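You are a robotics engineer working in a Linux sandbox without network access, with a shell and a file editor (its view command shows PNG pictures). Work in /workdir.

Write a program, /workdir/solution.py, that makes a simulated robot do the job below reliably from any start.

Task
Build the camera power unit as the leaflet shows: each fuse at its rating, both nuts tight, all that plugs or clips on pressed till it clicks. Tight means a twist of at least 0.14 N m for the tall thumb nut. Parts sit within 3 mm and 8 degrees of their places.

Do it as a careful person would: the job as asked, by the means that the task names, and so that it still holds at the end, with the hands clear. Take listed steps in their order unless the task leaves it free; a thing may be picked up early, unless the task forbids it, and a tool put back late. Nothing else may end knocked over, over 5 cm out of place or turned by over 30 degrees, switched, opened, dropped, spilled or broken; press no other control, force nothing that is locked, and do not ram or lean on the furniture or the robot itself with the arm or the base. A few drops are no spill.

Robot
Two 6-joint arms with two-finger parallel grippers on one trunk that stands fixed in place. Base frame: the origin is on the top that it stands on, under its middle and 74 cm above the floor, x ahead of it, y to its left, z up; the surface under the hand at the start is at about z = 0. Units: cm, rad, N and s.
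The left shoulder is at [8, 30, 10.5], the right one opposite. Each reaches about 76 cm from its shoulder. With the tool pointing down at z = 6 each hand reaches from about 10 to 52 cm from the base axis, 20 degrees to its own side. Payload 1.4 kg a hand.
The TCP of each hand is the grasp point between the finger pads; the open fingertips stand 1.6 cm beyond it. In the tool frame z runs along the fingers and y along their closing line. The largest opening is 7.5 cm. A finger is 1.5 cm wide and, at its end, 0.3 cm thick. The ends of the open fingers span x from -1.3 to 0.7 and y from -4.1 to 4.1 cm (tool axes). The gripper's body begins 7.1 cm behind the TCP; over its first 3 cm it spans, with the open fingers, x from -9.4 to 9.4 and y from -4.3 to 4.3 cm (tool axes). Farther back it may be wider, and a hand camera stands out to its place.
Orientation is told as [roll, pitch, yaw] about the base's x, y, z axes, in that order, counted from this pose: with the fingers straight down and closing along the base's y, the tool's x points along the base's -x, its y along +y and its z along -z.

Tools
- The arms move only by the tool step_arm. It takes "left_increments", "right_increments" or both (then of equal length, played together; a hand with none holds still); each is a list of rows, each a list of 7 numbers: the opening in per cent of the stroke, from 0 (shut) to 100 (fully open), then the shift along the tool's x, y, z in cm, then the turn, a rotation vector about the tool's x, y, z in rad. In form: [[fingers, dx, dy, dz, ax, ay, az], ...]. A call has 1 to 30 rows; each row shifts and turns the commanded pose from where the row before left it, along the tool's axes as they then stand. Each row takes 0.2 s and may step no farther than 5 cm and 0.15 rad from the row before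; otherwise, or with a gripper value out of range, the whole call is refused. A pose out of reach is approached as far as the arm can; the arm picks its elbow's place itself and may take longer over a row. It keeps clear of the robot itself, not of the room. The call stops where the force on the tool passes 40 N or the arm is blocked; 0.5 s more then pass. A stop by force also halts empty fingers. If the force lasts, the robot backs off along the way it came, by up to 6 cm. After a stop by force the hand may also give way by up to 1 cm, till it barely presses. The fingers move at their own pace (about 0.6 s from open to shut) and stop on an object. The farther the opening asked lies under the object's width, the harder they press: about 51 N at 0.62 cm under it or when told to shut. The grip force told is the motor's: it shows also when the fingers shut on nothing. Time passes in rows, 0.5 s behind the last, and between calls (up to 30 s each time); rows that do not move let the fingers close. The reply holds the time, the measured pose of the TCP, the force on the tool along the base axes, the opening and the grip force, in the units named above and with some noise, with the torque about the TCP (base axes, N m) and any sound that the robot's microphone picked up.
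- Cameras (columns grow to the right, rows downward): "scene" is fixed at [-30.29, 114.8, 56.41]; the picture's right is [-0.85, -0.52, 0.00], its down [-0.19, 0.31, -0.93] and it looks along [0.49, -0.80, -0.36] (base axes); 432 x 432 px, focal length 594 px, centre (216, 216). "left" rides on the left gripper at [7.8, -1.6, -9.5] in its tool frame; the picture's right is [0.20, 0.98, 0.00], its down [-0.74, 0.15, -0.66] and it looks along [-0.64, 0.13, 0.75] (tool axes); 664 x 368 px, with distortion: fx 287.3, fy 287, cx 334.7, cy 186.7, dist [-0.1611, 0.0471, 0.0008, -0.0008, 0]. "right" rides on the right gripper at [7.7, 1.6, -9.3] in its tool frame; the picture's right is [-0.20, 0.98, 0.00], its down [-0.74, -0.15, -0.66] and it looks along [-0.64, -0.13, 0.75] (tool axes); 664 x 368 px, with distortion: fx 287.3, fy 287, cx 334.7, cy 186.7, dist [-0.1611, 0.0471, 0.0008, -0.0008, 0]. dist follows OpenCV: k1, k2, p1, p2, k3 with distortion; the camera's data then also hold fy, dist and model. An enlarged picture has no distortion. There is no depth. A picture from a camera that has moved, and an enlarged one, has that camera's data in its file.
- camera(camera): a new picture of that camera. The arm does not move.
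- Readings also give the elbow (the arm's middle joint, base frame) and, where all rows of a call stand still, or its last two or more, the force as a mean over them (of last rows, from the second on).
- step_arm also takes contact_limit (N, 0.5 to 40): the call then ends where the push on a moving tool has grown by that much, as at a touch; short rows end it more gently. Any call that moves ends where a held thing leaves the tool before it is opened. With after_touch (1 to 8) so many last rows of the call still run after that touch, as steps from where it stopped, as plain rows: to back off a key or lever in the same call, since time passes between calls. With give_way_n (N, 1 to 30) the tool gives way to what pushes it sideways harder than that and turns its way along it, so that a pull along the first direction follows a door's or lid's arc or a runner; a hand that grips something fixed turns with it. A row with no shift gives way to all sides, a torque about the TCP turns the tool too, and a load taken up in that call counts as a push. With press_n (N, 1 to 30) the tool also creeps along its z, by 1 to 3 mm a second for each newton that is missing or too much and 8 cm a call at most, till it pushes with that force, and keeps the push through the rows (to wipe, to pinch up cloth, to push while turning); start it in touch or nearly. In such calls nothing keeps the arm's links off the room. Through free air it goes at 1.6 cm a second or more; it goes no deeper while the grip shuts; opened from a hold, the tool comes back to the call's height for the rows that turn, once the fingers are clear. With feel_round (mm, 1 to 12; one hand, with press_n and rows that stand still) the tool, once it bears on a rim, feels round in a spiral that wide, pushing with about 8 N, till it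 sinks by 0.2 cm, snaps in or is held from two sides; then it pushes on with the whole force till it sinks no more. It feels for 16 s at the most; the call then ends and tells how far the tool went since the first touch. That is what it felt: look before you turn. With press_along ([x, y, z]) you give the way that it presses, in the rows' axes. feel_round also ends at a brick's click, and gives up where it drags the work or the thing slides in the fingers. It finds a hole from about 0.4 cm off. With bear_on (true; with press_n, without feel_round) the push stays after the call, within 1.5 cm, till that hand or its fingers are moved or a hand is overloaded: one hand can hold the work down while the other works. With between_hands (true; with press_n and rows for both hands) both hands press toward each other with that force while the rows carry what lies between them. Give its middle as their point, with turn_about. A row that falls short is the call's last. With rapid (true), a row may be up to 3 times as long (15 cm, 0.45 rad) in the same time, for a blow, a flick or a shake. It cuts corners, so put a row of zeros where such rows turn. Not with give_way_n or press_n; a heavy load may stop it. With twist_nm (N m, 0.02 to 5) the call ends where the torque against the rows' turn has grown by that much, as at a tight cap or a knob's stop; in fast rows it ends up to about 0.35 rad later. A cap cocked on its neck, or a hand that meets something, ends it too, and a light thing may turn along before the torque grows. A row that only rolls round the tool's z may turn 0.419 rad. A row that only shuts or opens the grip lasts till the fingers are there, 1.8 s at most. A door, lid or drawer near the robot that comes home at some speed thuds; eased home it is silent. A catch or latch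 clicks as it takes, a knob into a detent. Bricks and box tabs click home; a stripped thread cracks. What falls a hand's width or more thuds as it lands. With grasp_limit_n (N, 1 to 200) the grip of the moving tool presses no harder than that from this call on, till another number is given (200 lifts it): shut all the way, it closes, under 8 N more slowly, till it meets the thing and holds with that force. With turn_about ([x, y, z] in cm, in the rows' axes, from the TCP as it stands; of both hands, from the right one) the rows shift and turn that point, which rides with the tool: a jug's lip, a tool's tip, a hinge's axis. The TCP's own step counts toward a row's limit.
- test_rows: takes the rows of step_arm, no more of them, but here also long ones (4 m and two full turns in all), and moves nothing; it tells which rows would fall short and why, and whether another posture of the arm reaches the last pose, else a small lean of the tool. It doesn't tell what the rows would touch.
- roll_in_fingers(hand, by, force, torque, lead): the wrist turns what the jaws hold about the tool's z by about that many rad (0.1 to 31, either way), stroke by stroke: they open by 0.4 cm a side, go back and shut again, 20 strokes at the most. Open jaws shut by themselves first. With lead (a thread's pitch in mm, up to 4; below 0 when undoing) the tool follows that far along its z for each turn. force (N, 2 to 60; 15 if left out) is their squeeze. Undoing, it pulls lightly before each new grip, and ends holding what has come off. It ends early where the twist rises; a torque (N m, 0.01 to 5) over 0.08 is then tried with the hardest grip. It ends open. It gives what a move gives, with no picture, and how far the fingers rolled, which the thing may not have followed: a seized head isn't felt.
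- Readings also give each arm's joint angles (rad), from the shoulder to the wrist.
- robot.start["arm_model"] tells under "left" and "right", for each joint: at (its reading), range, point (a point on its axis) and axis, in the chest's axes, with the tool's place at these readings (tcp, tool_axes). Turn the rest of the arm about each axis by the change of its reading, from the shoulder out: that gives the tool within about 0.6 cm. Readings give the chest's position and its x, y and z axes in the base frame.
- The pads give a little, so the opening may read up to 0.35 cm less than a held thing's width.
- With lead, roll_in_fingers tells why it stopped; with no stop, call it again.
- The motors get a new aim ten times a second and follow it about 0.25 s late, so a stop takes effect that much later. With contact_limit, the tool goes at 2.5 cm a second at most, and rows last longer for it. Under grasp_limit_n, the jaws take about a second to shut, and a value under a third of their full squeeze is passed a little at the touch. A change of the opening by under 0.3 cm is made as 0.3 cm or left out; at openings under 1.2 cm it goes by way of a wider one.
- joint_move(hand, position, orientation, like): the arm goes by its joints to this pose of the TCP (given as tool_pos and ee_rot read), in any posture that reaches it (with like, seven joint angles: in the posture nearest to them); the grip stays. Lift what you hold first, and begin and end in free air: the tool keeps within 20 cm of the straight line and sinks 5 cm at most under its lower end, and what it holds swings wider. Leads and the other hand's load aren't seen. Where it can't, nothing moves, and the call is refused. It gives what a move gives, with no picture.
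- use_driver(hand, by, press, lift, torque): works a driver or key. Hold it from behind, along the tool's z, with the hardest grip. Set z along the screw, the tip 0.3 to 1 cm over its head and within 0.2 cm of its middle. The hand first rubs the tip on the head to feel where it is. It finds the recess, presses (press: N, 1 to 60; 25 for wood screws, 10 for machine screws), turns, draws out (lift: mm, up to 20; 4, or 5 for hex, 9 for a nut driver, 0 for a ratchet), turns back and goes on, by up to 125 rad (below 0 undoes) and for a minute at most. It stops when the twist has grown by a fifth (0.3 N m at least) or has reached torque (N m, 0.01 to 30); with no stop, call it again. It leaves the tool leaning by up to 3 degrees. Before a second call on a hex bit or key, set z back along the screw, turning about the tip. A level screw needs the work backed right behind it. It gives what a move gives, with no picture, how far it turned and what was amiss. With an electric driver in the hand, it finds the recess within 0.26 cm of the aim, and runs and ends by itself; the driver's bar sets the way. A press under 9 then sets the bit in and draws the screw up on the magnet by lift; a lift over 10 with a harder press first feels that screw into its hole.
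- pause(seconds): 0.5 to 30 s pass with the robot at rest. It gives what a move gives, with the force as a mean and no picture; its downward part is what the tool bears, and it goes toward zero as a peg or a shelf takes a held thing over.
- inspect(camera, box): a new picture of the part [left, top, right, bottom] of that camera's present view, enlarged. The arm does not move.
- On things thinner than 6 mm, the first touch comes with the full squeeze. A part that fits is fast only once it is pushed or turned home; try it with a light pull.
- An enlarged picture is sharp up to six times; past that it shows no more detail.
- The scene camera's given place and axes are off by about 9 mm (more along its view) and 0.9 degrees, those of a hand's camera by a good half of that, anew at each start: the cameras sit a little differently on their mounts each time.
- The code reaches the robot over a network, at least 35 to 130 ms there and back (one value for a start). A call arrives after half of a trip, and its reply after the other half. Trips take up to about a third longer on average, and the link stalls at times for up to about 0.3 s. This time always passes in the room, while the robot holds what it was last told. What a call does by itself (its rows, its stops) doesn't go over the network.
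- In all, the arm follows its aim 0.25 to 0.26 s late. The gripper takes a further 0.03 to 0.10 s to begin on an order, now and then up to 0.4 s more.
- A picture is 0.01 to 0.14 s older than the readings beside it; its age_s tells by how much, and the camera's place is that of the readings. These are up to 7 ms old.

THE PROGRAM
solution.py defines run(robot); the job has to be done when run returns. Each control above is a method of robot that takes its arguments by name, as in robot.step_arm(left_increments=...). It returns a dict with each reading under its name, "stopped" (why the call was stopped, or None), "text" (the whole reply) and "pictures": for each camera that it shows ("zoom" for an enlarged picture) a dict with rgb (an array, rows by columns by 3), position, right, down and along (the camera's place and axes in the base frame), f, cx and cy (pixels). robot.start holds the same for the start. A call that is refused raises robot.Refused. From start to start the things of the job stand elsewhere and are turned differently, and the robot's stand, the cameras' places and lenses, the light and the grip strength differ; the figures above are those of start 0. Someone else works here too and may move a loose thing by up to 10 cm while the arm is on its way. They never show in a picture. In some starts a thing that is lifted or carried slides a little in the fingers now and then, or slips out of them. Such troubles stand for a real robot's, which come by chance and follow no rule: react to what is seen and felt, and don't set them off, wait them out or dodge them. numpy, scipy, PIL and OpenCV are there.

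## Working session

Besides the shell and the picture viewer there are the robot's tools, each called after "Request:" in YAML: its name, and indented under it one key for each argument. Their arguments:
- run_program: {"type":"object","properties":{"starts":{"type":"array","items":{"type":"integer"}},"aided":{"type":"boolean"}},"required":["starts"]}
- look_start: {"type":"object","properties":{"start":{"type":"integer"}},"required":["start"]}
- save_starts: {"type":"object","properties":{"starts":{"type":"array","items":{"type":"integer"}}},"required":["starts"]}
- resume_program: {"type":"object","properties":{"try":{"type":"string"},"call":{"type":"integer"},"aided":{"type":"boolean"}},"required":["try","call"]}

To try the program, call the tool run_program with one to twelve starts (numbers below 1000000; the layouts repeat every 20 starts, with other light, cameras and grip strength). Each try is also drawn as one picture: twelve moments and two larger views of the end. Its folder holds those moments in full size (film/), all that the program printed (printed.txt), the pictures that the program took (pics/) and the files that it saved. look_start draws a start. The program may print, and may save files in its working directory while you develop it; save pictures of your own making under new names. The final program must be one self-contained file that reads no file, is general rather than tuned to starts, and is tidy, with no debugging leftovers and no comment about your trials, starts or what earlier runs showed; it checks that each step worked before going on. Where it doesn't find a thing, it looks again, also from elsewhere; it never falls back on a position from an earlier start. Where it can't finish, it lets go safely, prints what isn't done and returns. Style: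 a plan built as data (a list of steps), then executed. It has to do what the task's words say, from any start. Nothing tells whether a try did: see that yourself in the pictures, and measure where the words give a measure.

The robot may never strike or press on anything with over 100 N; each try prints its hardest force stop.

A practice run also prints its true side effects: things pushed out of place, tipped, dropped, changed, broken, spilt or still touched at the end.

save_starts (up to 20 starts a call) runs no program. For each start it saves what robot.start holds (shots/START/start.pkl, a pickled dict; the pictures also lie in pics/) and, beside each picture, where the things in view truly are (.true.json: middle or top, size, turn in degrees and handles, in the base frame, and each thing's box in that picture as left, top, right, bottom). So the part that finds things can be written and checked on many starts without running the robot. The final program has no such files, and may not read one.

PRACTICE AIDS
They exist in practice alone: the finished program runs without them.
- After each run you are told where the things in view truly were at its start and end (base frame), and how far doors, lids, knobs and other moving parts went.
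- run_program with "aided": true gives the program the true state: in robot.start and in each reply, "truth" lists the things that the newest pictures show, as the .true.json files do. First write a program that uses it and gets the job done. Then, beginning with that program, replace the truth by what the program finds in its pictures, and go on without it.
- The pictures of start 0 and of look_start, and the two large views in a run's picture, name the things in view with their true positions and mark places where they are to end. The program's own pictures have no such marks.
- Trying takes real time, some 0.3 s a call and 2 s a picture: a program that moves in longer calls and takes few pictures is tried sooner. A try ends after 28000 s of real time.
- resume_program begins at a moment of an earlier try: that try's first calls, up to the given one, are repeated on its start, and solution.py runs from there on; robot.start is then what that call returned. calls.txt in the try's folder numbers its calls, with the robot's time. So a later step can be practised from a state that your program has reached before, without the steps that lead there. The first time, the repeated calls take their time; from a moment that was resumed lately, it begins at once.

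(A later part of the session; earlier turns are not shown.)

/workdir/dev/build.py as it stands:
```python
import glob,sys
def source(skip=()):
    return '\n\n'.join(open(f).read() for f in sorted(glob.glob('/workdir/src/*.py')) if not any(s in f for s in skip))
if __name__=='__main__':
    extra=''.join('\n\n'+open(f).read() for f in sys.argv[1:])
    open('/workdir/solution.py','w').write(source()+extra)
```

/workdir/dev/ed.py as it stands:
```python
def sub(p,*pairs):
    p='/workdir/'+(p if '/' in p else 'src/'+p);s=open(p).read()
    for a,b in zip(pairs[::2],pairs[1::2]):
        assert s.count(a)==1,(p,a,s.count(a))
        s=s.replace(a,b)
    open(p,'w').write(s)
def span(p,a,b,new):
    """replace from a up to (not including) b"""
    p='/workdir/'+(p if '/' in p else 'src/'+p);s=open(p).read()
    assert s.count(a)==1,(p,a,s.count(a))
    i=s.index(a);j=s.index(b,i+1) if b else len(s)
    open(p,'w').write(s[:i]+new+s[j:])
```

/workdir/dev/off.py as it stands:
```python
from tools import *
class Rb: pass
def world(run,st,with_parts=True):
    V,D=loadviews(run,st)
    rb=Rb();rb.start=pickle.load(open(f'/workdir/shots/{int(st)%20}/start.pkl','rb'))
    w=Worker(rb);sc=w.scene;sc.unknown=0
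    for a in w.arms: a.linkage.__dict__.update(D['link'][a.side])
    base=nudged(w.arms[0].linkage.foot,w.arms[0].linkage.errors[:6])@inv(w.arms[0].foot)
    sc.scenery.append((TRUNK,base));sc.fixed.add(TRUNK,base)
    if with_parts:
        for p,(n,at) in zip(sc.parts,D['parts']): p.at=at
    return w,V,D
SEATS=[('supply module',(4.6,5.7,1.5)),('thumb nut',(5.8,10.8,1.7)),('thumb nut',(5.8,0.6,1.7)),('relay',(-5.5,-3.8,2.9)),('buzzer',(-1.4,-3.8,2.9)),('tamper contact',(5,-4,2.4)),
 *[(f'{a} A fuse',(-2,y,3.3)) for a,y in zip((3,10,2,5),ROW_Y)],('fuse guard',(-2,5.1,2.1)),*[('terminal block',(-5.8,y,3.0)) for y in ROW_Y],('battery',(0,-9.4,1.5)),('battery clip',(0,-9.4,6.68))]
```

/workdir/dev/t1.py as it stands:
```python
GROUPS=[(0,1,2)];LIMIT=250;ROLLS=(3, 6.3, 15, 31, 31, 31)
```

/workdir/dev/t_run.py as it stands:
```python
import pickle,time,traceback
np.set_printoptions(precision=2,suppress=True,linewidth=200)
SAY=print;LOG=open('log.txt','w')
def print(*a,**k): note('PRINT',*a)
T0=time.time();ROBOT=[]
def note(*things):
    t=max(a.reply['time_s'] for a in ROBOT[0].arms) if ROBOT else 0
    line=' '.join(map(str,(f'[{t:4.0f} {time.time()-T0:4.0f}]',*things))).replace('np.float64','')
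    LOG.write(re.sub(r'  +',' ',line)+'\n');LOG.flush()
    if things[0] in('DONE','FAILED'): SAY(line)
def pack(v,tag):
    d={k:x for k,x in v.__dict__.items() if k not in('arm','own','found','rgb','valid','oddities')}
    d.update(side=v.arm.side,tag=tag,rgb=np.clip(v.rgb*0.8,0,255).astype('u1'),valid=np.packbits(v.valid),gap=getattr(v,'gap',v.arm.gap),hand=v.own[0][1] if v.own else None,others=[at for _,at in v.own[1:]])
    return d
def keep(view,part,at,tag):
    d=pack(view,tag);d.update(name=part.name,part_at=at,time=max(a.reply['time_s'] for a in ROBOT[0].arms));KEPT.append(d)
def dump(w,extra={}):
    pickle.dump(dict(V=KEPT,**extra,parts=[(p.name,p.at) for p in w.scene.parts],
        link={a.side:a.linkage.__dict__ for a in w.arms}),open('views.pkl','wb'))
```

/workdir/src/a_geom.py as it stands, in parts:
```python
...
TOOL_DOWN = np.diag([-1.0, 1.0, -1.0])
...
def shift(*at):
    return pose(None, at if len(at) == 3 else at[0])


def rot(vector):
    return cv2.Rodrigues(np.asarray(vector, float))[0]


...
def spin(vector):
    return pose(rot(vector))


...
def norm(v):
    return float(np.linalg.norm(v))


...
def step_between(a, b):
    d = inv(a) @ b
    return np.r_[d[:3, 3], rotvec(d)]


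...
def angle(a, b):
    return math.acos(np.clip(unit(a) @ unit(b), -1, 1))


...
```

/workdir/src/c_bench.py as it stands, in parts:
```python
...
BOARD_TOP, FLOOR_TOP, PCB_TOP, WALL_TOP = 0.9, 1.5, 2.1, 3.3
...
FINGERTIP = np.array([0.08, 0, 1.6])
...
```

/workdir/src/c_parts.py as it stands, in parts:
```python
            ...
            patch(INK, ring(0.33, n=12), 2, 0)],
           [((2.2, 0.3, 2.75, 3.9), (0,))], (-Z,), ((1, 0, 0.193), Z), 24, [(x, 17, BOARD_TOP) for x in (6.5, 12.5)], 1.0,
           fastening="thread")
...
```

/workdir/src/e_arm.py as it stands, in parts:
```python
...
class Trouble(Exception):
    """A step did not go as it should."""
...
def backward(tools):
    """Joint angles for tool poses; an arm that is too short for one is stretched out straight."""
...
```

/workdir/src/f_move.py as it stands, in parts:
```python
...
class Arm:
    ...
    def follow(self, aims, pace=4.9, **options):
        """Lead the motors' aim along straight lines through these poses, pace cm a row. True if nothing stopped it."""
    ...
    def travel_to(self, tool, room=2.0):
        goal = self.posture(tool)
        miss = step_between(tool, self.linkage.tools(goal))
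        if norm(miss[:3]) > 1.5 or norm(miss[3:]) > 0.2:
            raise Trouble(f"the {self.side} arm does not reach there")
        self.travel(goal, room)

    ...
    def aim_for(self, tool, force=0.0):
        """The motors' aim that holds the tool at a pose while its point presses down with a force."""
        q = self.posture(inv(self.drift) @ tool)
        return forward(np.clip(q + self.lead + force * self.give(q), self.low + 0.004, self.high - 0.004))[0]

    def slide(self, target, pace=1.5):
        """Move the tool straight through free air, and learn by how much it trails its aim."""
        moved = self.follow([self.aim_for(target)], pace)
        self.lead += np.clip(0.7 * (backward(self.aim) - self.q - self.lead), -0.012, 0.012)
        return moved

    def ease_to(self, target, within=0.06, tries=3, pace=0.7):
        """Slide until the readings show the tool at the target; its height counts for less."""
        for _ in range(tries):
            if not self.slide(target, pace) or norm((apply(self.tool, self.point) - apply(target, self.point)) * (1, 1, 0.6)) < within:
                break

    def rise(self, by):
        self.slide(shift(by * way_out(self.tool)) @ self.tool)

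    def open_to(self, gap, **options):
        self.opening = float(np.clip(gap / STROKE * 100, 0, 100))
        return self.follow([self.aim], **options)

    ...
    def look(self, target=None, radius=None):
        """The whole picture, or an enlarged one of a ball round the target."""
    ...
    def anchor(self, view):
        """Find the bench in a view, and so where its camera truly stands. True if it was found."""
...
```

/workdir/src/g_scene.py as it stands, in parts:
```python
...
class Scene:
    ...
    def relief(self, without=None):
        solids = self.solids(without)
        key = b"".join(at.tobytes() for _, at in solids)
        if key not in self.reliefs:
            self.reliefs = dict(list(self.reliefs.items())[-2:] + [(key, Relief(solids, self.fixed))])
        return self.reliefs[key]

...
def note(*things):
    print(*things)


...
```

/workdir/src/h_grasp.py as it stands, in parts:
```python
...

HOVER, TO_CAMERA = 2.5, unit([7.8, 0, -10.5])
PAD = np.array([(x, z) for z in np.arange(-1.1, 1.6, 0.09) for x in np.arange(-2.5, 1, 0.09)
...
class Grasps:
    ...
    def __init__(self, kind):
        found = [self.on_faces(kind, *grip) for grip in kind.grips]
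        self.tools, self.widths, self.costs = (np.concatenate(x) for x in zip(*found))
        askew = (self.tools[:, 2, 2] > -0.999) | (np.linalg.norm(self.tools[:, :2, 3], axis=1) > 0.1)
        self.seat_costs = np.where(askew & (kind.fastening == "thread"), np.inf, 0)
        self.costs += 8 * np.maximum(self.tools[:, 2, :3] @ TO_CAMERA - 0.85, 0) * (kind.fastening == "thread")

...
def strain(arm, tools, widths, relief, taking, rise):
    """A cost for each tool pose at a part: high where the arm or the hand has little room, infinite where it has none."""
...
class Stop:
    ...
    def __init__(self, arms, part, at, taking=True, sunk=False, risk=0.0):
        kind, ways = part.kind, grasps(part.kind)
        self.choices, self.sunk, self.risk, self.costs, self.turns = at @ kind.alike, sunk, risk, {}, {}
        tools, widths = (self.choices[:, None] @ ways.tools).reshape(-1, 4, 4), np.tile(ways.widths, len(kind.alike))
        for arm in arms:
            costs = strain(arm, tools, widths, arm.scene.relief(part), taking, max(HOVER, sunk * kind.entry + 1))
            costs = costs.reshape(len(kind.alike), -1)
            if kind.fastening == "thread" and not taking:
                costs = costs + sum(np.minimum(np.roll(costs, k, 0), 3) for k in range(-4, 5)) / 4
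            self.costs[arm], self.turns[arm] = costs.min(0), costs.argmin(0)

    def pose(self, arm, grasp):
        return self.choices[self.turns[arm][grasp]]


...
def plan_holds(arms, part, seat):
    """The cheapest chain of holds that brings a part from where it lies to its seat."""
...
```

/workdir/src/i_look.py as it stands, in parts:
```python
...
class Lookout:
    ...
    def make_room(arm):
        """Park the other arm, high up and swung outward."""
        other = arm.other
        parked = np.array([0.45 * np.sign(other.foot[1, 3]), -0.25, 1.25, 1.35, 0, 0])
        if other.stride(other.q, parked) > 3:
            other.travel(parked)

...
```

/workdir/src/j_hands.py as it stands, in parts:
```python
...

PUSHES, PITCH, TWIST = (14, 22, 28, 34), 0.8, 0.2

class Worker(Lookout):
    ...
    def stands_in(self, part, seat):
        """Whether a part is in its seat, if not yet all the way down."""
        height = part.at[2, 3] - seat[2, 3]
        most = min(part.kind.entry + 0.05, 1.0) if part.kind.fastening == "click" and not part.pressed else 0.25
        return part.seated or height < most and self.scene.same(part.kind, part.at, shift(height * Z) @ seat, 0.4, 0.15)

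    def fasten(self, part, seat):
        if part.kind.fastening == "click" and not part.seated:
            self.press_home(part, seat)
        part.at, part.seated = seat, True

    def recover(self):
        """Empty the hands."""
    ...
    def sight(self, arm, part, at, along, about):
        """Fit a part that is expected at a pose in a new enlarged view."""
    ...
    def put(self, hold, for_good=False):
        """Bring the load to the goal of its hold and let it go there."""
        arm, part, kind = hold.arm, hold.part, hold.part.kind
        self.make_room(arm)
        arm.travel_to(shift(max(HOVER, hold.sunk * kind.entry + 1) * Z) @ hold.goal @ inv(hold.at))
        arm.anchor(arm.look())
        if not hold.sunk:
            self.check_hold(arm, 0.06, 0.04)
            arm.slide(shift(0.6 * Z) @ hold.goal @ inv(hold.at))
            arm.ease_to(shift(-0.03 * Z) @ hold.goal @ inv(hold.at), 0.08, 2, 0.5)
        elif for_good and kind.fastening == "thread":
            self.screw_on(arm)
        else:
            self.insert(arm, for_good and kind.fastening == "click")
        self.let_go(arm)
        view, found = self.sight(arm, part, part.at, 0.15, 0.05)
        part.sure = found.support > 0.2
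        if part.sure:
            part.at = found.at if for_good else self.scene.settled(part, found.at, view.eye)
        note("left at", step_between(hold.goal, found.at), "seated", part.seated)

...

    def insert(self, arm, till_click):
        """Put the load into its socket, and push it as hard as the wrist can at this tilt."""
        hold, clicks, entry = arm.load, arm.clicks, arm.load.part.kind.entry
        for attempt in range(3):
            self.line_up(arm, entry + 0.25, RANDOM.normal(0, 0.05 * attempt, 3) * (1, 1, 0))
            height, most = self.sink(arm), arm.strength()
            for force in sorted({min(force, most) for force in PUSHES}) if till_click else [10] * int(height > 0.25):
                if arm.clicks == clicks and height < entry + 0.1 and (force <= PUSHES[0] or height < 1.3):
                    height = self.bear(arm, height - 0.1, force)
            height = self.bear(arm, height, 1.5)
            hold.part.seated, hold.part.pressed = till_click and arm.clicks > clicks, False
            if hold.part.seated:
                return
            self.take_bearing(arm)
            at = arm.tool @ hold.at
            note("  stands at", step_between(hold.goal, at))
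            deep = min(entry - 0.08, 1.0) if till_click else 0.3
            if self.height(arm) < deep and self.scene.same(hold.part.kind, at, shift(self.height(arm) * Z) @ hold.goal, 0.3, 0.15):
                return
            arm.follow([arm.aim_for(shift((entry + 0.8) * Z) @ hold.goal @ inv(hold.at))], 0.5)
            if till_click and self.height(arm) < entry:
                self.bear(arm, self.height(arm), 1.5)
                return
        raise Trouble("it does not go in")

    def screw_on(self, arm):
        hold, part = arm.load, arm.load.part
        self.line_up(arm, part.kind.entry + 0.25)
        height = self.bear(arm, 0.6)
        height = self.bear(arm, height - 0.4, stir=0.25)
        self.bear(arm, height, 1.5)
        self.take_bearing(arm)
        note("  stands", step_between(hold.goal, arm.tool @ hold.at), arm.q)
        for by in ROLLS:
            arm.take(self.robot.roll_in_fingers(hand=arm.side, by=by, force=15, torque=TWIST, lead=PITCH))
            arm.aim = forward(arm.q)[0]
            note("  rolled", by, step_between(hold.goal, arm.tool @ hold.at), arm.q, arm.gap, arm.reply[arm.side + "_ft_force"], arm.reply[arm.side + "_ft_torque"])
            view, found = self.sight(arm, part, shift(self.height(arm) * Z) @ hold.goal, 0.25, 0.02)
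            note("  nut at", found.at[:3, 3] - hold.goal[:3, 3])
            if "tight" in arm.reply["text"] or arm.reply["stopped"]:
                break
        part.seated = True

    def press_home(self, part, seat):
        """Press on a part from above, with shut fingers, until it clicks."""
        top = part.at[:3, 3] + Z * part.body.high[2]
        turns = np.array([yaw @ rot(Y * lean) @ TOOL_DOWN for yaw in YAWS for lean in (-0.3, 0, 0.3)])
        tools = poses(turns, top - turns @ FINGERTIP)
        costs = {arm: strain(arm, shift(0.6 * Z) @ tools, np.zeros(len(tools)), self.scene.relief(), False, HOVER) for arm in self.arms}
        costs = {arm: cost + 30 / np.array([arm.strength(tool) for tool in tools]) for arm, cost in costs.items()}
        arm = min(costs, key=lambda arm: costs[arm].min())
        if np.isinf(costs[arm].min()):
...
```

```bash
cd /workdir/dev; python3 - <<'EOF'
from ed import *
sub('c_parts.py','(-Z,), ((1, 0, 0.183), Z)' if 0 else '(-Z,), ((1, 0, 0.193), Z), 24, [(x, 17, BOARD_TOP) for x in (6.5, 12.5)], 1.0,','((1, 0, 0.193),), (Z, -Z), 24, [(x, 17, BOARD_TOP) for x in (6.5, 12.5)], 1.15,')
sub('h_grasp.py','''        askew = (self.tools[:, 2, 2] > -0.999) | (np.linalg.norm(self.tools[:, :2, 3], axis=1) > 0.1)
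        self.seat_costs = np.where(askew & (kind.fastening == "thread"), np.inf, 0)
''','','''            if kind.fastening == "thread" and not taking:
                costs = costs + sum(np.minimum(np.roll(costs, k, 0), 3) for k in range(-4, 5)) / 4
''','','''    for arm in arms:
        last.costs[arm] += ways.seat_costs
''','')
s=open('../src/h_grasp.py').read()
s+='''

def plan_stroke(arms, part, seat):
    """The arm and the tool poses of the longest clockwise turn about a nut in its seat."""
    yaws, strokes = np.array([spin(-Z * k * math.pi / 24) for k in range(48)]), []
    for arm, lean in itertools.product(arms, np.arange(-5, 6) * 0.13):
        turn = rot(Y * lean) @ TOOL_DOWN
        tip = Z * (part.body.high[2] - 0.8 + 0.55 * abs(lean)) + 0.25 * turn[:, 2] * (1, 1, 0)
        tools = seat @ yaws @ pose(turn, tip - turn @ FINGERTIP)
        fits = np.isfinite(strain(arm, tools, np.full(48, NUT_WIDTH + 0.6), arm.scene.relief(part), True, HOVER))
        runs = np.array([np.argmin(np.r_[np.roll(fits, -k), False]) for k in range(48)])
        count = min(runs.max(), 22)
        strokes.append((count - 8 * abs(lean), arm, np.roll(tools, -runs.argmax() - (runs.max() - count) // 2, 0)[:count]))
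    _, arm, tools = max(strokes, key=lambda stroke: stroke[0])
    if len(tools) < 4:
        raise Trouble("there is no room to turn it")
    return arm, tools
'''
open('../src/h_grasp.py','w').write(s)
sub('h_grasp.py','HOVER, TO_CAMERA = 2.5,','HOVER, NUT_WIDTH, TO_CAMERA = 2.5, 2.2,')
sub('j_hands.py','PUSHES, PITCH, TWIST = (14, 22, 28, 34), 0.8, 0.2','PUSHES, THREAD_LENGTH, PITCH = (14, 22, 28, 34), 0.55, 0.08',
'''        most = min(part.kind.entry + 0.05, 1.0) if part.kind.fastening == "click" and not part.pressed else 0.25
''','''        most = min(part.kind.entry + 0.05, 1.0) if part.kind.fastening and not part.pressed else 0.25
''','''            self.press_home(part, seat)
''','''            self.press_home(part, seat)
        elif part.kind.fastening == "thread":
            self.screw_down(part, seat)
''','''        elif for_good and kind.fastening == "thread":
            self.screw_on(arm)
        else:
            self.insert(arm, for_good and kind.fastening == "click")
''','''        else:
            self.insert(arm, kind.fastening if for_good else None)
''','def insert(self, arm, till_click):','def insert(self, arm, fastening):',
'''        hold, clicks, entry = arm.load, arm.clicks, arm.load.part.kind.entry
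''','''        hold, clicks, entry, till_click = arm.load, arm.clicks, arm.load.part.kind.entry, fastening == "click"
        deep = {"click": min(entry - 0.08, 1.0), "thread": THREAD_LENGTH + 0.2, None: 0.3}[fastening]
''','''            deep = min(entry - 0.08, 1.0) if till_click else 0.3
''','','[10] * int(height > 0.25)','[10] * int(height > deep - 0.05)')
span('j_hands.py','    def screw_on(','    def press_home(','''    def screw_down(self, part, seat):
        """Turn a nut that stands on its stud, stroke by stroke, till it is tight."""
        arm, tools = plan_stroke(self.arms, part, seat)
        height, gap, sweep = min(part.at[2, 3] - seat[2, 3], THREAD_LENGTH), NUT_WIDTH + 1.6, angle(tools[0, :3, 1], tools[1, :3, 1]) * (len(tools) - 1)
        note("stroke", arm.side, round(sweep, 2), "lean", round(math.acos(-tools[0, 2, 2]), 2), "height", height)
        self.make_room(arm)
        arm.open_to(gap)
        arm.travel_to(shift(HOVER * Z) @ tools[0])
        arm.anchor(arm.look())
        arm.slide(shift((height + 0.9) * Z) @ tools[0])
        arm.ease_to(shift(height * Z) @ tools[0], 0.08)
        for stroke in range(int(EXPERIMENT / sweep)):
            if stroke % 3 == 0:
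                arm.anchor(arm.look())
                view, found = self.sight(arm, part, shift(height * Z) @ seat, 0.15, 0.03)
                note("  nut at", found.at[:3, 3] - seat[:3, 3], "expected", round(height, 2))
            aims = [arm.aim_for(shift(height * Z) @ tool) for tool in tools]
            before = step_between(shift(height * Z) @ tools[0], arm.tool)
            arm.open_to(0, grasp_limit_n=SQUEEZE)
            base = np.array(arm.reply[arm.side + "_ft_torque"])
            arm.follow([arm.aim_for(shift(height * Z) @ tool, 2 * (stroke < 3)) for tool in tools[1:]])
            note("  stroke", stroke, "from", before, "to", step_between(shift(height * Z) @ tools[-1], arm.tool), "lag", 1000 * (backward(arm.aim) - arm.q),
                 "F", arm.reply[arm.side + "_ft_force"], "T", base, arm.reply[arm.side + "_ft_torque"], arm.gap, arm.reply[arm.side + "_gripper_force"])
            arm.open_to(gap)
            arm.follow(aims[::-1])
            arm.look()
            note("  truth", [(t["centre"], t["yaw"], t["tilt"]) for t in arm.robot.things if "nut" in t["name"] and t["centre"][2] > 3.3])
            height = max(height - PITCH * sweep / (2 * math.pi), 0)
        arm.rise(HOVER)

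''')
open('t1.py','w').write('GROUPS=[(0,1,2),(0,2,1)];LIMIT=250;EXPERIMENT=55;SQUEEZE=15\n')
EOF
cat > t3.py <<'EOF'
from off import *
for st in (11,12,14,16):
    w,V,D=world(19,st)
    for p,at in zip(w.scene.parts,D['stock']):
        if p.name!='supply module': p.at=at
    for p,(n,seat) in zip([p for p in w.scene.parts if p.name=='thumb nut'],SEATS[1:3]):
        t=time.time()
        try: H=plan_holds(w.arms,p,shift(seat))
        except Trouble as e: print(e)
        p.at=shift(seat);arm,T=plan_stroke(w.arms,p,shift(seat))
        print(st,arm.side,len(T),round(math.acos(-T[0,2,2]),2),round(time.time()-t,1))
EOF
python3 t3.py
```

```text
plan thumb nut (np.float64(2.19), ['left'])
11 left 22 0.0 3.1
plan thumb nut (np.float64(2.21), ['left'])
11 right 22 0.0 2.2
plan thumb nut (np.float64(2.2), ['left'])
12 left 22 0.0 2.3
plan thumb nut (np.float64(2.21), ['left'])
12 left 22 0.0 2.4
plan thumb nut (np.float64(2.17), ['left'])
14 left 22 0.0 2.6
plan thumb nut (np.float64(5.55), ['left', 'left'])
14 left 22 0.0 6.8
plan thumb nut (np.float64(2.23), ['left'])
16 left 22 0.13 1.8
plan thumb nut (np.float64(2.24), ['left'])
16 right 20 0.26 1.5
```

```bash
cd /workdir; sed -i 's/LIMIT=250/LIMIT=400/' dev/t1.py; python3 dev/build.py dev/t_run.py dev/t_aid.py dev/t1.py
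```

```text
(no output)
```

Request:
run_program:
  starts: [11,16,8]
  aided: true

```text
start 11: the program ran to its end; ended at 786 s after 411 calls; force stops 0; side effects: none; picture: runs/020_start11/film.png
truly, at the start (base frame, cm): supply module middle [36.2, 24.2, 2.3], turned 71.0 degrees; standby block battery middle [40.5, -22.0, 3.5], turned -90.0 degrees; terminal block middle [20.8, 23.2, 1.5], turned -114.0 degrees; terminal block middle [13.3, 8.2, 0.6], turned 59.0 degrees; terminal block middle [14.5, 16.4, 0.6], turned -39.0 degrees; terminal block middle [43.7, 8.6, 1.5], turned -174.0 degrees; fuse guard middle [23.3, -38.2, 1.6], turned 88.0 degrees; plug-in relay middle [26.9, -21.2, 2.0], turned -104.0 degrees; round buzzer middle [34.1, -41.2, 1.0], turned 15.0 degrees; tamper contact middle [35.5, -34.9, 1.5], turned -154.0 degrees; tall thumb nut middle [44.0, 15.0, 2.9], turned -90.0 degrees; tall thumb nut middle [38.0, 15.0, 2.9], turned -90.0 degrees; battery clip middle [47.2, -31.9, 1.9], turned 6.0 degrees; orange t-shirt middle [41.1, 46.9, 4.6], its own corners (two of the hem, then the upper outer ends) [[45.5, 56.8, 0.2], [43.5, 53.5, 0.1], [37.1, 56.5, 3.0], [38.6, 56.6, 0.4]], the middle of its top edge [38.9, 41.0, 7.8], 12% lying open; blue job board middle [34.0, -2.0, 1.1], turned -90.0 degrees; power unit chassis middle [31.5, -2.0, 2.1], turned -90.0 degrees
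truly, at the end (base frame, cm): supply module middle [36.0, 3.8, 2.9], turned -90.0 degrees; standby block battery middle [40.5, -22.0, 3.5], turned -90.0 degrees; purple blade fuse middle [28.9, 27.6, 1.2], turned -7.0 degrees; terminal block middle [20.8, 23.3, 1.5], turned -114.0 degrees; red blade fuse middle [29.9, 34.8, 0.7], turned -155.0 degrees; terminal block middle [13.3, 8.2, 0.6], turned 59.0 degrees; grey blade fuse middle [31.9, 13.9, 1.2], turned -98.0 degrees; terminal block middle [14.5, 16.4, 0.6], turned -39.0 degrees; orange blade fuse middle [29.0, 29.8, 1.2], turned 175.0 degrees; terminal block middle [43.7, 8.6, 1.5], turned -174.0 degrees; fuse guard middle [23.3, -38.3, 1.6], turned 88.0 degrees; plug-in relay middle [26.8, -21.1, 2.0], turned -104.0 degrees; round buzzer middle [34.1, -41.2, 1.0], turned 15.0 degrees; tamper contact middle [35.5, -34.8, 1.5], turned -154.0 degrees; tall thumb nut middle [37.2, 8.9, 3.7], turned -176.0 degrees; tall thumb nut middle [37.3, -1.3, 3.7], turned -147.0 degrees
[ 158  206] DONE supply module
[ 468  669] DONE thumb nut
[ 786 1103] DONE thumb nut

start 16: the program ran to its end; ended at 793 s after 427 calls; force stops 0; side effects: none; picture: runs/020_start16/film.png
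truly, at the start (base frame, cm): supply module middle [51.8, 27.4, 2.3], turned 75.0 degrees; standby block battery middle [45.5, -22.0, 3.5], turned -90.0 degrees; terminal block middle [26.4, 15.8, 1.5], turned -142.0 degrees; red blade fuse middle [36.0, 30.0, 1.9], turned -90.0 degrees; terminal block middle [22.5, 0.9, 0.6], turned -161.0 degrees; terminal block middle [32.8, 33.0, 1.5], turned 117.0 degrees; orange blade fuse middle [33.9, 27.2, 1.2], turned 5.0 degrees; terminal block middle [41.1, 18.6, 1.5], turned 163.0 degrees; fuse guard middle [29.0, -27.5, 2.4], turned -90.0 degrees; plug-in relay middle [48.5, -14.4, 2.0], turned -11.0 degrees; round buzzer middle [25.7, -33.0, 1.9], turned 71.0 degrees; tamper contact middle [33.7, -41.3, 0.6], turned -172.0 degrees; tall thumb nut middle [49.0, 15.0, 2.9], turned -90.0 degrees; tall thumb nut middle [43.0, 15.0, 2.9], turned -90.0 degrees; battery clip middle [49.4, -33.8, 2.1], turned -14.0 degrees; orange t-shirt middle [46.1, 46.9, 4.6], its own corners (two of the hem, then the upper outer ends) [[50.5, 56.8, 0.2], [48.5, 53.5, 0.1], [42.1, 56.5, 3.0], [43.6, 56.6, 0.4]], the middle of its top edge [43.9, 41.0, 7.8], 12% lying open
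truly, at the end (base frame, cm): supply module middle [41.0, 3.8, 2.9], turned -90.0 degrees; standby block battery middle [45.5, -22.0, 3.5], turned -90.0 degrees; terminal block middle [26.4, 15.9, 1.5], turned -142.0 degrees; red blade fuse middle [36.0, 30.0, 1.9], turned -90.0 degrees; terminal block middle [22.5, 0.9, 0.6], turned -161.0 degrees; grey blade fuse middle [32.1, 18.6, 1.2], turned -178.0 degrees; terminal block middle [32.8, 33.1, 1.5], turned 117.0 degrees; orange blade fuse middle [33.9, 27.3, 1.2], turned 5.0 degrees; terminal block middle [41.1, 18.6, 1.5], turned 163.0 degrees; fuse guard middle [29.0, -27.5, 2.4], turned -90.0 degrees; plug-in relay middle [48.5, -14.3, 2.0], turned -11.0 degrees; round buzzer middle [25.7, -33.0, 1.9], turned 71.0 degrees; tamper contact middle [33.7, -41.3, 0.6], turned -172.0 degrees; tall thumb nut middle [42.3, -1.3, 3.7], turned -157.0 degrees; tall thumb nut middle [42.3, 8.9, 3.7], turned -161.0 degrees; battery clip middle [49.4, -33.8, 2.1], turned -14.0 degrees
[ 144  183] DONE supply module
[ 452  667] DONE thumb nut
[ 793 1173] DONE thumb nut

start 8: the program ran to its end; ended at 194 s after 136 calls; force stops 0; side effects: unit nut is still touched; picture: runs/020_start8/film.png
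truly, at the start (base frame, cm): supply module middle [46.1, 32.1, 2.3], turned -180.0 degrees; standby block battery middle [49.3, -21.7, 3.5], turned -6.0 degrees; purple blade fuse middle [36.0, 21.0, 1.9], turned -90.0 degrees; terminal block middle [15.5, 12.5, 0.6], turned 102.0 degrees; red blade fuse middle [36.0, 30.0, 1.9], turned -90.0 degrees; terminal block middle [20.5, 13.8, 0.6], turned 154.0 degrees; grey blade fuse middle [32.8, 16.8, 1.2], turned 39.0 degrees; terminal block middle [27.2, 17.4, 1.5], turned -9.0 degrees; orange blade fuse middle [36.0, 25.5, 1.9], turned -90.0 degrees; terminal block middle [51.3, 3.9, 1.5], turned 89.0 degrees; fuse guard middle [28.8, -25.5, 1.6], turned 119.0 degrees; plug-in relay middle [50.7, -11.1, 2.0], turned -177.0 degrees; round buzzer middle [39.6, -40.4, 1.0], turned 178.0 degrees; tamper contact middle [25.8, -42.9, 0.6], turned -68.0 degrees; tall thumb nut middle [47.5, 2.2, 1.8], turned 161.0 degrees; tall thumb nut middle [45.5, 16.4, 1.8], turned 47.0 degrees
truly, at the end (base frame, cm): supply module middle [41.1, 3.8, 2.9], turned -89.0 degrees; standby block battery middle [49.3, -21.7, 3.5], turned -6.0 degrees; terminal block middle [15.5, 12.5, 0.6], turned 102.0 degrees; terminal block middle [20.5, 13.8, 0.6], turned 154.0 degrees; grey blade fuse middle [32.8, 16.8, 1.2], turned 39.0 degrees; terminal block middle [27.2, 17.4, 1.5], turned -9.0 degrees; terminal block middle [51.3, 3.9, 1.5], turned 89.0 degrees; fuse guard middle [28.8, -25.5, 1.6], turned 119.0 degrees; plug-in relay middle [50.7, -11.1, 2.0], turned -177.0 degrees; round buzzer middle [39.6, -40.4, 1.0], turned 178.0 degrees; tall thumb nut middle [47.5, 2.0, 1.8], turned -152.0 degrees; tall thumb nut middle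 [42.3, 8.8, 4.2], turned 80.0 degrees; battery clip middle [50.6, -33.4, 2.1], turned 51.0 degrees; blue job board middle [39.0, -2.0, 1.1], turned -90.0 degrees; power unit chassis middle [36.5, -2.0, 2.1], turned -90.0 degrees; power unit leaflet middle [63.6, -0.3, 13.3], turned -90.0 degrees
[ 164  411] DONE supply module
[ 194  465] FAILED ad, [(TABLE, EYE), *self.scene.solids(), *arm.carried()])
  File "solution.py", line 645, in fit
    groups = [g for g in (Edges(v, body, at, [*scene, *v.own], count) for v in views) if len(g.points) > 5]
                         ^^^^^^^^^^^^^^^^^^^^^^^^^^^^^^^^^^^^^^^^^^^^^^^^^^^^^^^^^^^^
  File "solution.py", line 645, in <genexpr>
    groups = [g for g in (Edges(v, body, at, [*scene, *v.own], count) for v in views) if len(g.points) > 5]
                          ~~~~~^^^^^^^^^^^^^^^^^^^^^^^^^^^^^^^^^^^^^^
  File "solution.py", line 555, in __init__
    self.finest = float(np.clip(0.016 / pixel, 1, 3))
                                ~~~~~~^~~~~~~
ZeroDivisionError: float division by zero
```

```bash
cd /workdir; sed -n '/===== thumb nut/,$p' runs/020_start11/log.txt | grep "stroke\|truth\|nut at\|said\|stands" | awk '/truth/{printf " | %s\n", substr($0, index($0,"truth")+6); next}{printf "%s", substr($0,1,250); if(!/ stroke [0-9]/) print ""}' | sed 's/from \[[^]]*\]//' | cut -c1-300 | head -32; sed -n '/===== thumb nut/,$p' runs/020_start16/log.txt | grep "stroke\|truth\|nut at\|said\|stands" | awk '/truth/{printf " | %s\n", substr($0, index($0,"truth")+6); next}{printf "%s", substr($0,1,250); if(!/ stroke [0-9]/) print ""}' | cut -c1-330 | tail -26
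```

```text
[ 192 269] stands at [ 0.01 -0.12 0.47 -0.01 0. 0. ]
[ 194 273] stroke right 2.75 lean 0.0 height 0.5309878908887684
[ 208 287] nut at [-0. 0. 0.45] expected 0.53
[ 215 302] stroke 0  to [-0.04 -0.03 0.25 0.01 -0.01 -0.01] lag [ 0.43 0.28 19.89 -11.36 3.56 4.92] F [-3.0, -1.7, 0.2] T [ 0.04 0.06 -0.05] [0.19, -0.08, 0.07] 2.1 15.3 | [([37.9, 15.0, 3.6], -90.0, 1), ([37.7, 15.2, 4.8], -90.0, 1), ([37.3, -1.3, 6.1], -133.0, 1), ([37.3, -1.6, 5.3], -133.0, 2), (
[ 228 323] stroke 1  to [ 0.02 -0.04 0.26 0.02 -0.01 -0.01] lag [ -2.27 -3.58 25.93 -16.34 6.61 11.09] F [-5.6, -4.6, -0.7] T [-0.04 0.03 0.02] [0.2, -0.09, 0.08] 2.1 15.8 | [([37.9, 15.0, 3.6], -90.0, 1), ([37.7, 15.2, 4.8], -90.0, 1), ([37.3, -1.3, 6.1], -133.0, 1), ([37.3, -1.6, 5.3], -133.0, 2),
[ 240 343] stroke 2  to [-0.02 -0.03 0.19 0.02 -0.01 -0.01] lag [ -0.22 -2.28 26.09 -16.73 4.13 8.18] F [5.5, 3.9, 4.1] T [-0.03 0.06 0.02] [-0.07, -0.01, 0.12] 2.1 15.6 | [([37.9, 15.0, 3.6], -90.0, 1), ([37.7, 15.2, 4.8], -90.0, 1), ([37.3, -1.3, 6.1], -133.0, 1), ([37.3, -1.6, 5.3], -133.0, 2), (
[ 246 351] nut at [-0.04 -0.01 0.3 ] expected 0.43
[ 254 366] stroke 3  to [ 0.06 -0. 0.11 0.01 -0.01 -0.01] lag [-2.33 -5.86 12.69 -8.38 11. 9.87] F [-4.8, -5.7, -1.2] T [ 0.01 0.03 -0.01] [0.09, -0.02, 0.09] 2.1 15.7 | [([37.9, 15.0, 3.6], -90.0, 1), ([37.7, 15.2, 4.8], -90.0, 1), ([37.3, -1.3, 6.1], -133.0, 1), ([37.3, -1.6, 5.3], -133.0, 2), ([3
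[ 266 387] stroke 4  to [-0.09 -0.04 0.07 0.01 -0.01 -0.01] lag [-0.08 -3.66 11.43 -8.12 14.86 7.24] F [-5.5, -4.9, -0.3] T [ 0. -0.01 -0.01] [0.1, -0.1, 0.06] 2.1 15.9 | [([37.9, 15.0, 3.6], -90.0, 1), ([37.7, 15.2, 4.8], -90.0, 1), ([37.3, -1.3, 6.1], -133.0, 1), ([37.3, -1.6, 5.3], -133.0, 2), ([
[ 279 408] stroke 5  to [-0.05 -0.02 0.08 0.01 -0.01 -0.01] lag [ 2.09 -12.83 24.5 -18.73 6.5 15.94] F [9.5, 7.7, 2.4] T [-0.08 0.1 0.04] [-0.15, 0.13, 0.04] 2.12 15.7 | [([37.9, 15.0, 3.6], -90.0, 1), ([37.7, 15.2, 4.8], -90.0, 1), ([37.3, -1.3, 6.1], -133.0, 1), ([37.3, -1.6, 5.3], -133.0, 2), ([3
[ 285 416] nut at [-0.01 0.01 0.22] expected 0.32
[ 293 430] stroke 6  to [ 0.11 -0. 0.2 0.01 -0.01 -0.02] lag [ -2.6 -13.06 20.26 -15.31 8.59 11.63] F [10.3, 7.9, 1.7] T [ 0. -0.01 0. ] [0.01, 0.12, 0.09] 2.12 13.9 | [([37.9, 15.0, 3.6], -90.0, 1), ([37.7, 15.2, 4.8], -90.0, 1), ([37.3, -1.3, 6.1], -133.0, 1), ([37.3, -1.6, 5.3], -133.0, 2), ([37.
[ 306 451] stroke 7  to [ 0.1 -0. 0.21 0.02 -0.01 -0.02] lag [ -2.71 -16.59 25.87 -20.14 9.55 13.4 ] F [-3.2, -2.9, -0.7] T [-0.06 0. -0.03] [0.17, -0.17, 0.1] 2.12 15.3 | [([37.9, 15.0, 3.6], -90.0, 1), ([37.7, 15.2, 4.8], -90.0, 1), ([37.3, -1.3, 6.1], -133.0, 1), ([37.3, -1.6, 5.3], -133.0, 2), (
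[ 318 469] stroke 8  to [ 0.03 -0.04 0.24 0.02 -0. -0.01] lag [ 1.4 -17.32 24.84 -20.32 3.86 15.38] F [-5.5, -4.2, -0.1] T [ 0. 0.08 -0.01] [0.12, -0.15, 0.08] 2.12 15.3 | [([37.9, 15.0, 3.6], -90.0, 1), ([37.7, 15.2, 4.8], -90.0, 1), ([37.3, -1.3, 6.1], -133.0, 1), ([37.3, -1.6, 5.3], -133.0, 2), (
[ 324 476] nut at [-0.01 0.02 0.13] expected 0.22
[ 332 488] stroke 9  to [ 0.03 -0.06 0.14 0.01 -0. -0.01] lag [ 2.51 -8.79 14.64 -13.25 1.81 8.19] F [9.1, 8.0, 2.3] T [ 0.02 -0.08 0. ] [-0.16, 0.08, 0.08] 2.12 14.3 | [([37.9, 15.0, 3.6], -90.0, 1), ([37.7, 15.2, 4.8], -90.0, 1), ([37.3, -1.3, 6.1], -133.0, 1), ([37.3, -1.6, 5.3], -133.0, 2), ([37
[ 344 506] stroke 10  to [ 0.06 -0.05 -0.01 0.01 -0.01 -0.01] lag [ -0.57 -6.93 18.59 -17.06 7.46 8.27] F [7.1, 5.3, 2.2] T [ 0.08 -0.05 0. ] [-0.03, 0.08, 0.1] 2.12 16.5 | [([37.9, 15.0, 3.6], -90.0, 1), ([37.7, 15.2, 4.8], -90.0, 1), ([37.3, -1.3, 6.1], -133.0, 1), ([37.3, -1.6, 5.3], -133.0, 2), 
[ 358 524] stroke 11  to [-0.09 -0.04 0.1 0.02 -0. -0.01] lag [ 3.7 -16.2 28.7 -23.7 5.22 14.24] F [-1.6, -2.0, 0.9] T [-0.01 0.06 0.02] [0.14, -0.15, 0.1] 2.12 16.5 | [([37.9, 15.0, 3.6], -90.0, 1), ([37.7, 15.2, 4.8], -90.0, 1), ([37.3, -1.3, 6.1], -133.0, 1), ([37.3, -1.6, 5.3], -133.0, 2), ([37.
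[ 364 530] nut at [-0.02 0. -0. ] expected 0.11
[ 371 543] stroke 12  to [ 0.02 -0.04 0.13 0.01 -0. -0.01] lag [ 2.35 -10.17 17.65 -14.59 1.89 11.21] F [7.6, 6.8, 2.6] T [-0.03 0.05 0. ] [-0.04, 0.08, 0.11] 2.12 15.1 | [([37.9, 15.0, 3.6], -90.0, 1), ([37.7, 15.2, 4.8], -90.0, 1), ([37.3, -1.3, 6.1], -133.0, 1), ([37.3, -1.6, 5.3], -133.0, 2), ([
[ 384 560] stroke 13  to [-0.1 -0.05 0.1 0.01 -0. -0.02] lag [ 3.49 -11.25 20.98 -14.86 5.21 26.46] F [-3.8, -3.7, -0.3] T [-0.11 0.05 0. ] [0.1, -0.08, 0.14] 2.1 16.7 | [([37.9, 15.0, 3.6], -90.0, 1), ([37.7, 15.2, 4.8], -90.0, 1), ([37.3, -1.3, 6.1], -133.0, 1), ([37.3, -1.6, 5.3], -133.0, 2), ([3
[ 396 577] stroke 14  to [-0.07 0.01 -0.01 0.01 -0.01 -0.02] lag [ -0.2 -12.82 29.1 -21.15 12.67 19.88] F [5.5, 5.4, 3.3] T [ 0.06 -0.06 -0.01] [0.09, -0.01, 0.15] 2.1 14.9 | [([37.9, 15.0, 3.6], -90.0, 1), ([37.7, 15.2, 4.8], -90.0, 1), ([37.3, -1.3, 6.1], -133.0, 1), ([37.3, -1.6, 5.3], -133.0, 2)
[ 403 583] nut at [-0.03 0.01 -0.1 ] expected 0.01
[ 410 595] stroke 15  to [-0.05 -0.01 0.06 0.01 -0.01 -0.02] lag [ 1.09 -6.23 15.17 -8.35 8.46 24.68] F [8.5, 6.0, 3.5] T [-0.02 -0.08 0.01] [0.1, -0.01, 0.17] 2.1 15.6 | [([37.9, 15.0, 3.6], -90.0, 1), ([37.7, 15.2, 4.8], -90.0, 1), ([37.3, -1.3, 6.1], -133.0, 1), ([37.3, -1.6, 5.3], -133.0, 2), ([
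[ 422 611] stroke 16  to [-0.07 -0.02 -0.05 0.01 -0.01 -0.02] lag [ 2.32 -6.64 19.76 -13.18 6.55 25.85] F [7.8, 4.3, 3.3] T [-0.12 0.11 -0.06] [0.01, -0.02, 0.2] 2.1 15.6 | [([37.9, 15.0, 3.6], -90.0, 1), ([37.7, 15.2, 4.8], -90.0, 1), ([37.3, -1.3, 6.1], -133.0, 1), ([37.3, -1.6, 5.3], -133.0, 2), 
[ 435 628] stroke 17  to [-0.13 -0.07 0.01 0.01 -0.01 -0.02] lag [ 2.14 -5.91 16.78 -11.41 11. 25.72] F [-4.3, -3.6, -0.2] T [-0.05 0.1 0. ] [0.08, -0.03, 0.17] 2.1 15.2 | [([37.9, 15.0, 3.6], -90.0, 1), ([37.7, 15.2, 4.8], -90.0, 1), ([37.3, -1.3, 6.1], -133.0, 1), ([37.3, -1.6, 5.3], -133.0, 2), (
[ 441 635] nut at [ 0.02 -0.04 -0.12] expected 0
[ 448 647] stroke 18  to [-0.16 -0.03 0.01 0.01 -0.01 -0.03] lag [ 3.6 -10.19 23.49 -15.92 8.39 28.09] F [4.2, 2.4, 1.6] T [ 0.05 -0.01 0.01] [-0.05, -0.07, 0.18] 2.1 15.4 | [([37.9, 15.0, 3.6], -90.0, 1), ([37.7, 15.2, 4.8], -90.0, 1), ([37.3, -1.3, 6.1], -133.0, 1), ([37.3, -1.6, 5.3], -133.0, 2),
[ 461 664] stroke 19  to [-0.24 -0.05 0.04 0.01 -0.01 -0.02] lag [ 5.55 -6.02 15.58 -9.14 8.38 25.19] F [7.5, 7.2, 3.5] T [ 0.02 0.06 -0.01] [-0.2, -0.01, 0.02] 2.1 15.3 | [([37.9, 15.0, 3.6], -90.0, 1), ([37.7, 15.2, 4.8], -90.0, 1), ([37.3, -1.3, 6.1], -133.0, 1), ([37.3, -1.6, 5.3], -133.0, 2), (
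[ 506 719] stands at [-0.02 0.03 0.5 -0.01 0. -0. ]
[ 509 722] stroke left 2.75 lean 0.0 height 0.55
[ 518 730] nut at [0.01 0.02 0.44] expected 0.55
[ 551 808] stroke 2 from [-0.33 -0.1 -0.26 -0. -0. -0. ] to [-0.11 0.06 -0.25 -0. -0. -0.01] lag [ 0.32 12.87 -6.71 5.11 11.21 10.04] F [-4.1, -7.4, -0.5] T [ 0.08 -0.08 -0.01] [0.11, 0.03, 0.12] 2.09 14.9 | [([42.9, 15.0, 3.7], -90.0, 1), ([42.8, 15.2, 4.8], -90.0, 2), ([42.5, 9.0, 6.3], -150.0, 0), ([42.3, 8.7, 5.3], -150.0, 2
[ 557 814] nut at [0.03 0.01 0.4 ] expected 0.45
[ 564 826] stroke 3 from [-0.38 -0.16 -0.26 -0. -0. -0. ] to [-0.11 0.08 -0.16 -0.01 0. -0. ] lag [ 2.53 10.11 -30.56 20.36 1.21 9.99] F [1.8, 3.0, 0.0] T [-0.1 0.09 -0.03] [0.06, 0.06, 0.06] 2.09 15.5 | [([42.9, 15.0, 3.7], -90.0, 1), ([42.8, 15.2, 4.8], -90.0, 2), ([42.5, 9.0, 6.3], -150.0, 0), ([42.3, 8.7, 5.3], -150.0, 2), (
[ 578 845] stroke 4 from [-0.38 -0.05 -0.2 0. -0.01 -0. ] to [-0.08 0.09 -0.21 -0.01 -0. -0. ] lag [ 0.23 12.84 -34.32 23.23 4.93 10.37] F [-2.1, -2.6, 0.4] T [ 0.08 -0.13 0.02] [0.04, 0.05, 0.09] 2.1 15.2 | [([42.9, 15.0, 3.7], -90.0, 1), ([42.8, 15.2, 4.8], -90.0, 2), ([42.5, 9.0, 6.3], -150.0, 0), ([42.3, 8.7, 5.3], -150.0, 2
[ 590 861] stroke 5 from [-0.41 -0.14 -0.19 0. 0. 0. ] to [-0.09 0.11 -0.14 -0.01 -0. -0. ] lag [ 1.33 6.68 -25.75 17.24 3.6 9.14] F [-8.7, -11.1, -0.9] T [ 0.09 -0.15 0. ] [0.14, 0.03, 0.1] 2.09 15.2 | [([42.9, 15.0, 3.7], -90.0, 1), ([42.8, 15.2, 4.8], -90.0, 2), ([42.5, 9.0, 6.3], -150.0, 0), ([42.3, 8.7, 5.3], -150.0, 2), ([
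[ 597 868] nut at [-0.02 0.02 0.31] expected 0.35
[ 604 880] stroke 6 from [-0.26 -0.04 -0.21 -0. 0. 0. ] to [-0.05 0.08 -0.22 -0.01 0. -0.01] lag [ 1.02 5.68 -21.39 11.99 0.62 13.29] F [3.0, 2.6, 0.5] T [ 0.04 -0.02 -0.01] [0.08, 0.07, 0.1] 2.09 15.4 | [([42.9, 15.0, 3.7], -90.0, 1), ([42.8, 15.2, 4.8], -90.0, 2), ([42.5, 9.0, 6.3], -150.0, 0), ([42.3, 8.7, 5.3], -150.0, 2), (
[ 616 898] stroke 7 from [-0.38 -0.24 -0.14 0.01 -0. -0. ] to [-0.04 0.1 -0.11 -0. 0. -0.01] lag [ 0.82 0.43 -16.71 8.56 3.41 8.79] F [-5.6, -7.4, 0.6] T [-0.09 0.03 0.01] [0.14, 0.06, 0.11] 2.1 15.5 | [([42.9, 15.0, 3.7], -90.0, 1), ([42.8, 15.2, 4.8], -90.0, 2), ([42.5, 9.0, 6.3], -150.0, 0), ([42.3, 8.7, 5.3], -150.0, 2), ([4
[ 630 919] stroke 8 from [-0.44 -0.17 -0.27 0. -0. -0. ] to [-0.11 0.13 -0.21 -0. -0. -0. ] lag [ -0.08 1.05 -13.66 6.72 7.09 6.73] F [5.7, 5.2, 2.0] T [0.03 0.05 0.02] [-0.02, 0.05, 0.08] 2.09 14.8 | [([42.9, 15.0, 3.7], -90.0, 1), ([42.8, 15.2, 4.8], -90.0, 2), ([42.5, 9.0, 6.3], -150.0, 0), ([42.3, 8.7, 5.3], -150.0, 2), ([48
[ 636 926] nut at [-0.02 0.02 0.2 ] expected 0.25
[ 643 939] stroke 9 from [-0.37 -0.17 -0.13 -0. 0. -0. ] to [-0.07 0.11 0.04 0. 0. -0.01] lag [ 2.73 -10.15 -3.18 -1.39 2.51 7.95] F [-8.5, -10.3, 0.6] T [-0.07 0.11 0.01] [0.2, -0.06, 0.13] 2.08 14.8 | [([42.9, 15.0, 3.7], -90.0, 1), ([42.8, 15.2, 4.8], -90.0, 2), ([42.5, 9.0, 6.3], -150.0, 0), ([42.3, 8.7, 5.3], -150.0, 2), ([
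[ 655 957] stroke 10 from [-0.52 -0.27 -0.16 -0. -0. -0.01] to [-0.22 0.12 -0.17 0. -0. -0. ] lag [ 1.89 -5.06 -2.55 -2.23 8.61 5.15] F [-6.4, -6.9, 0.6] T [-0.17 0.09 -0.04] [0.11, 0.02, 0.07] 2.1 14.7 | [([42.9, 15.0, 3.7], -90.0, 1), ([42.8, 15.2, 4.8], -90.0, 2), ([42.5, 9.0, 6.3], -150.0, 0), ([42.3, 8.7, 5.3], -150.0, 2), 
[ 668 976] stroke 11 from [-0.49 -0.24 -0.21 -0. -0. -0. ] to [-0.2 0.12 -0.11 0. -0. -0.01] lag [ 2.07 -7.3 -1.27 -2.14 7.88 10.55] F [-8.4, -10.9, 1.0] T [-0.12 0.09 -0.02] [0.17, -0.05, 0.09] 2.09 15.7 | [([42.9, 15.0, 3.7], -90.0, 1), ([42.8, 15.2, 4.8], -90.0, 2), ([42.5, 9.0, 6.3], -150.0, 0), ([42.3, 8.7, 5.3], -150.0, 2)
[ 674 983] nut at [-0.02 0.02 0.1 ] expected 0.15
[ 681 995] stroke 12 from [-0.48 -0.31 -0.22 -0. -0. 0. ] to [-0.24 0.12 -0.12 0. -0. -0.01] lag [ 3.68 -11.59 7.27 -8.07 5.21 15.55] F [-5.9, -7.4, -0.5] T [-0.02 0.05 0. ] [0.07, 0.01, 0.07] 2.09 14.6 | [([42.9, 15.0, 3.7], -90.0, 1), ([42.8, 15.2, 4.8], -90.0, 2), ([42.5, 9.0, 6.3], -150.0, 0), ([42.3, 8.7, 5.3], -150.0, 2), 
[ 694 1013] stroke 13 from [-0.52 -0.28 -0.21 0. -0. -0. ] to [-0.29 0.11 -0.16 -0. -0.01 -0.01] lag [ 0.6 -0.09 -11.64 6.59 15.88 11.53] F [-4.0, -5.9, 0.0] T [-0.1 0.07 -0.04] [0.01, 0.01, 0.05] 2.09 14.5 | [([42.9, 15.0, 3.7], -90.0, 1), ([42.8, 15.2, 4.8], -90.0, 2), ([42.5, 9.0, 6.3], -150.0, 0), ([42.3, 8.7, 5.3], -150.0, 
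[ 707 1033] stroke 14 from [-0.65 -0.3 -0.16 0. -0. -0.01] to [-0.13 0.09 -0.31 0. 0. -0.02] lag [ 0.61 -10.79 11.47 -14.28 3.57 20.64] F [6.5, 6.5, 2.9] T [-0.11 0.1 0.04] [-0.03, -0.03, 0.24] 2.09 15.3 | [([42.9, 15.0, 3.7], -90.0, 1), ([42.8, 15.2, 4.8], -90.0, 2), ([42.5, 9.0, 6.3], -150.0, 0), ([42.3, 8.7, 5.3], -150.0, 2),
[ 713 1040] nut at [-0.03 0.02 0.05] expected 0.05
[ 720 1053] stroke 15 from [-0.63 -0.3 -0.15 0. -0. -0. ] to [-0.01 0.12 -0.27 0. 0. -0.02] lag [ -1.64 -10.53 7.96 -11.63 4.41 16.97] F [-10.1, -9.8, 0.6] T [-0.09 0.03 -0.03] [0.1, -0.04, 0.23] 2.09 14.3 | [([42.9, 15.0, 3.7], -90.0, 1), ([42.8, 15.2, 4.8], -90.0, 2), ([42.5, 9.0, 6.3], -150.0, 0), ([42.3, 8.7, 5.3], -150.0, 2
[ 734 1076] stroke 16 from [-0.63 -0.35 -0.1 0. -0. -0.01] to [-0.17 0.13 -0.17 0. -0.01 -0.02] lag [ -0.38 -10.59 5.93 -7.38 11.16 18.75] F [-0.2, -1.7, 1.4] T [-0.12 0.06 -0.04] [0.06, 0.1, 0.07] 2.09 14.9 | [([42.9, 15.0, 3.7], -90.0, 1), ([42.8, 15.2, 4.8], -90.0, 2), ([42.5, 9.0, 6.3], -150.0, 0), ([42.3, 8.7, 5.3], -150.0,
[ 747 1099] stroke 17 from [-0.6 -0.31 -0.24 0. -0. -0.01] to [-0.15 0.14 -0.4 -0. -0. -0.02] lag [ -1.44 -10.05 13.46 -13.71 7.89 24.99] F [3.7, 2.2, 0.5] T [-0.1 0.12 -0.02] [-0.04, 0.04, 0.17] 2.09 14.8 | [([42.9, 15.0, 3.7], -90.0, 1), ([42.8, 15.2, 4.8], -90.0, 2), ([42.5, 9.0, 6.3], -150.0, 0), ([42.3, 8.7, 5.3], -150.0, 2
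[ 752 1107] nut at [-0.01 0.02 0.02] expected 0
[ 760 1123] stroke 18 from [-0.67 -0.43 -0.25 0.01 -0. -0. ] to [ 0.01 0.13 -0.23 0. 0.01 -0.02] lag [ -0.32 -13.42 11.74 -13.94 0.1 18.03] F [-11.1, -10.5, 0.0] T [ 0.04 -0.11 -0.03] [0.07, -0.04, 0.23] 2.1 14.4 | [([42.9, 15.0, 3.7], -90.0, 1), ([42.8, 15.2, 4.8], -90.0, 2), ([42.5, 9.0, 6.3], -150.0, 0), ([42.3, 8.7, 5.3], -1
[ 771 1143] said right stopped in row 12 (right hand): the held thing left the tool; the commanded pose is now the measured one
[ 771 1143] stroke 19 from [-0.59 -0.46 -0.24 0. -0. -0. ] to [-1.14 1.33 -0.39 -0.47 -0.05 -1.04] lag [ 0. 0. 0. 0. -0. -0.] F [-0.3, 0.1, -0.8] T [ 0.03 0.06 -0.01] [0.01, -0.06, -0.05] 0.0 9.5 | [([42.9, 15.0, 3.7], -90.0, 1), ([42.8, 15.2, 4.8], -90.0, 2), ([42.5, 9.0, 6.3], -150.0, 0), ([42.3, 8.7, 5.3], -150.0, 2), ([48.9,
[ 785 1164] stroke 20 from [-0.49 0.12 -0.4 0. -0.01 0. ] to [ 0.12 0.11 -0.52 -0. 0.02 -0.01] lag [ 0.02 -9.11 14.45 -20.34 -12.44 14.27] F [-9.7, -9.8, -0.1] T [ 0. -0.1 -0.04] [0.13, 0.03, 0.24] 2.09 15.2 | [([42.9, 15.0, 3.7], -90.0, 1), ([42.8, 15.2, 4.8], -90.0, 2), ([42.5, 9.0, 6.3], -150.0, 0), ([42.3, 8.7, 5.3], -150.0,
```

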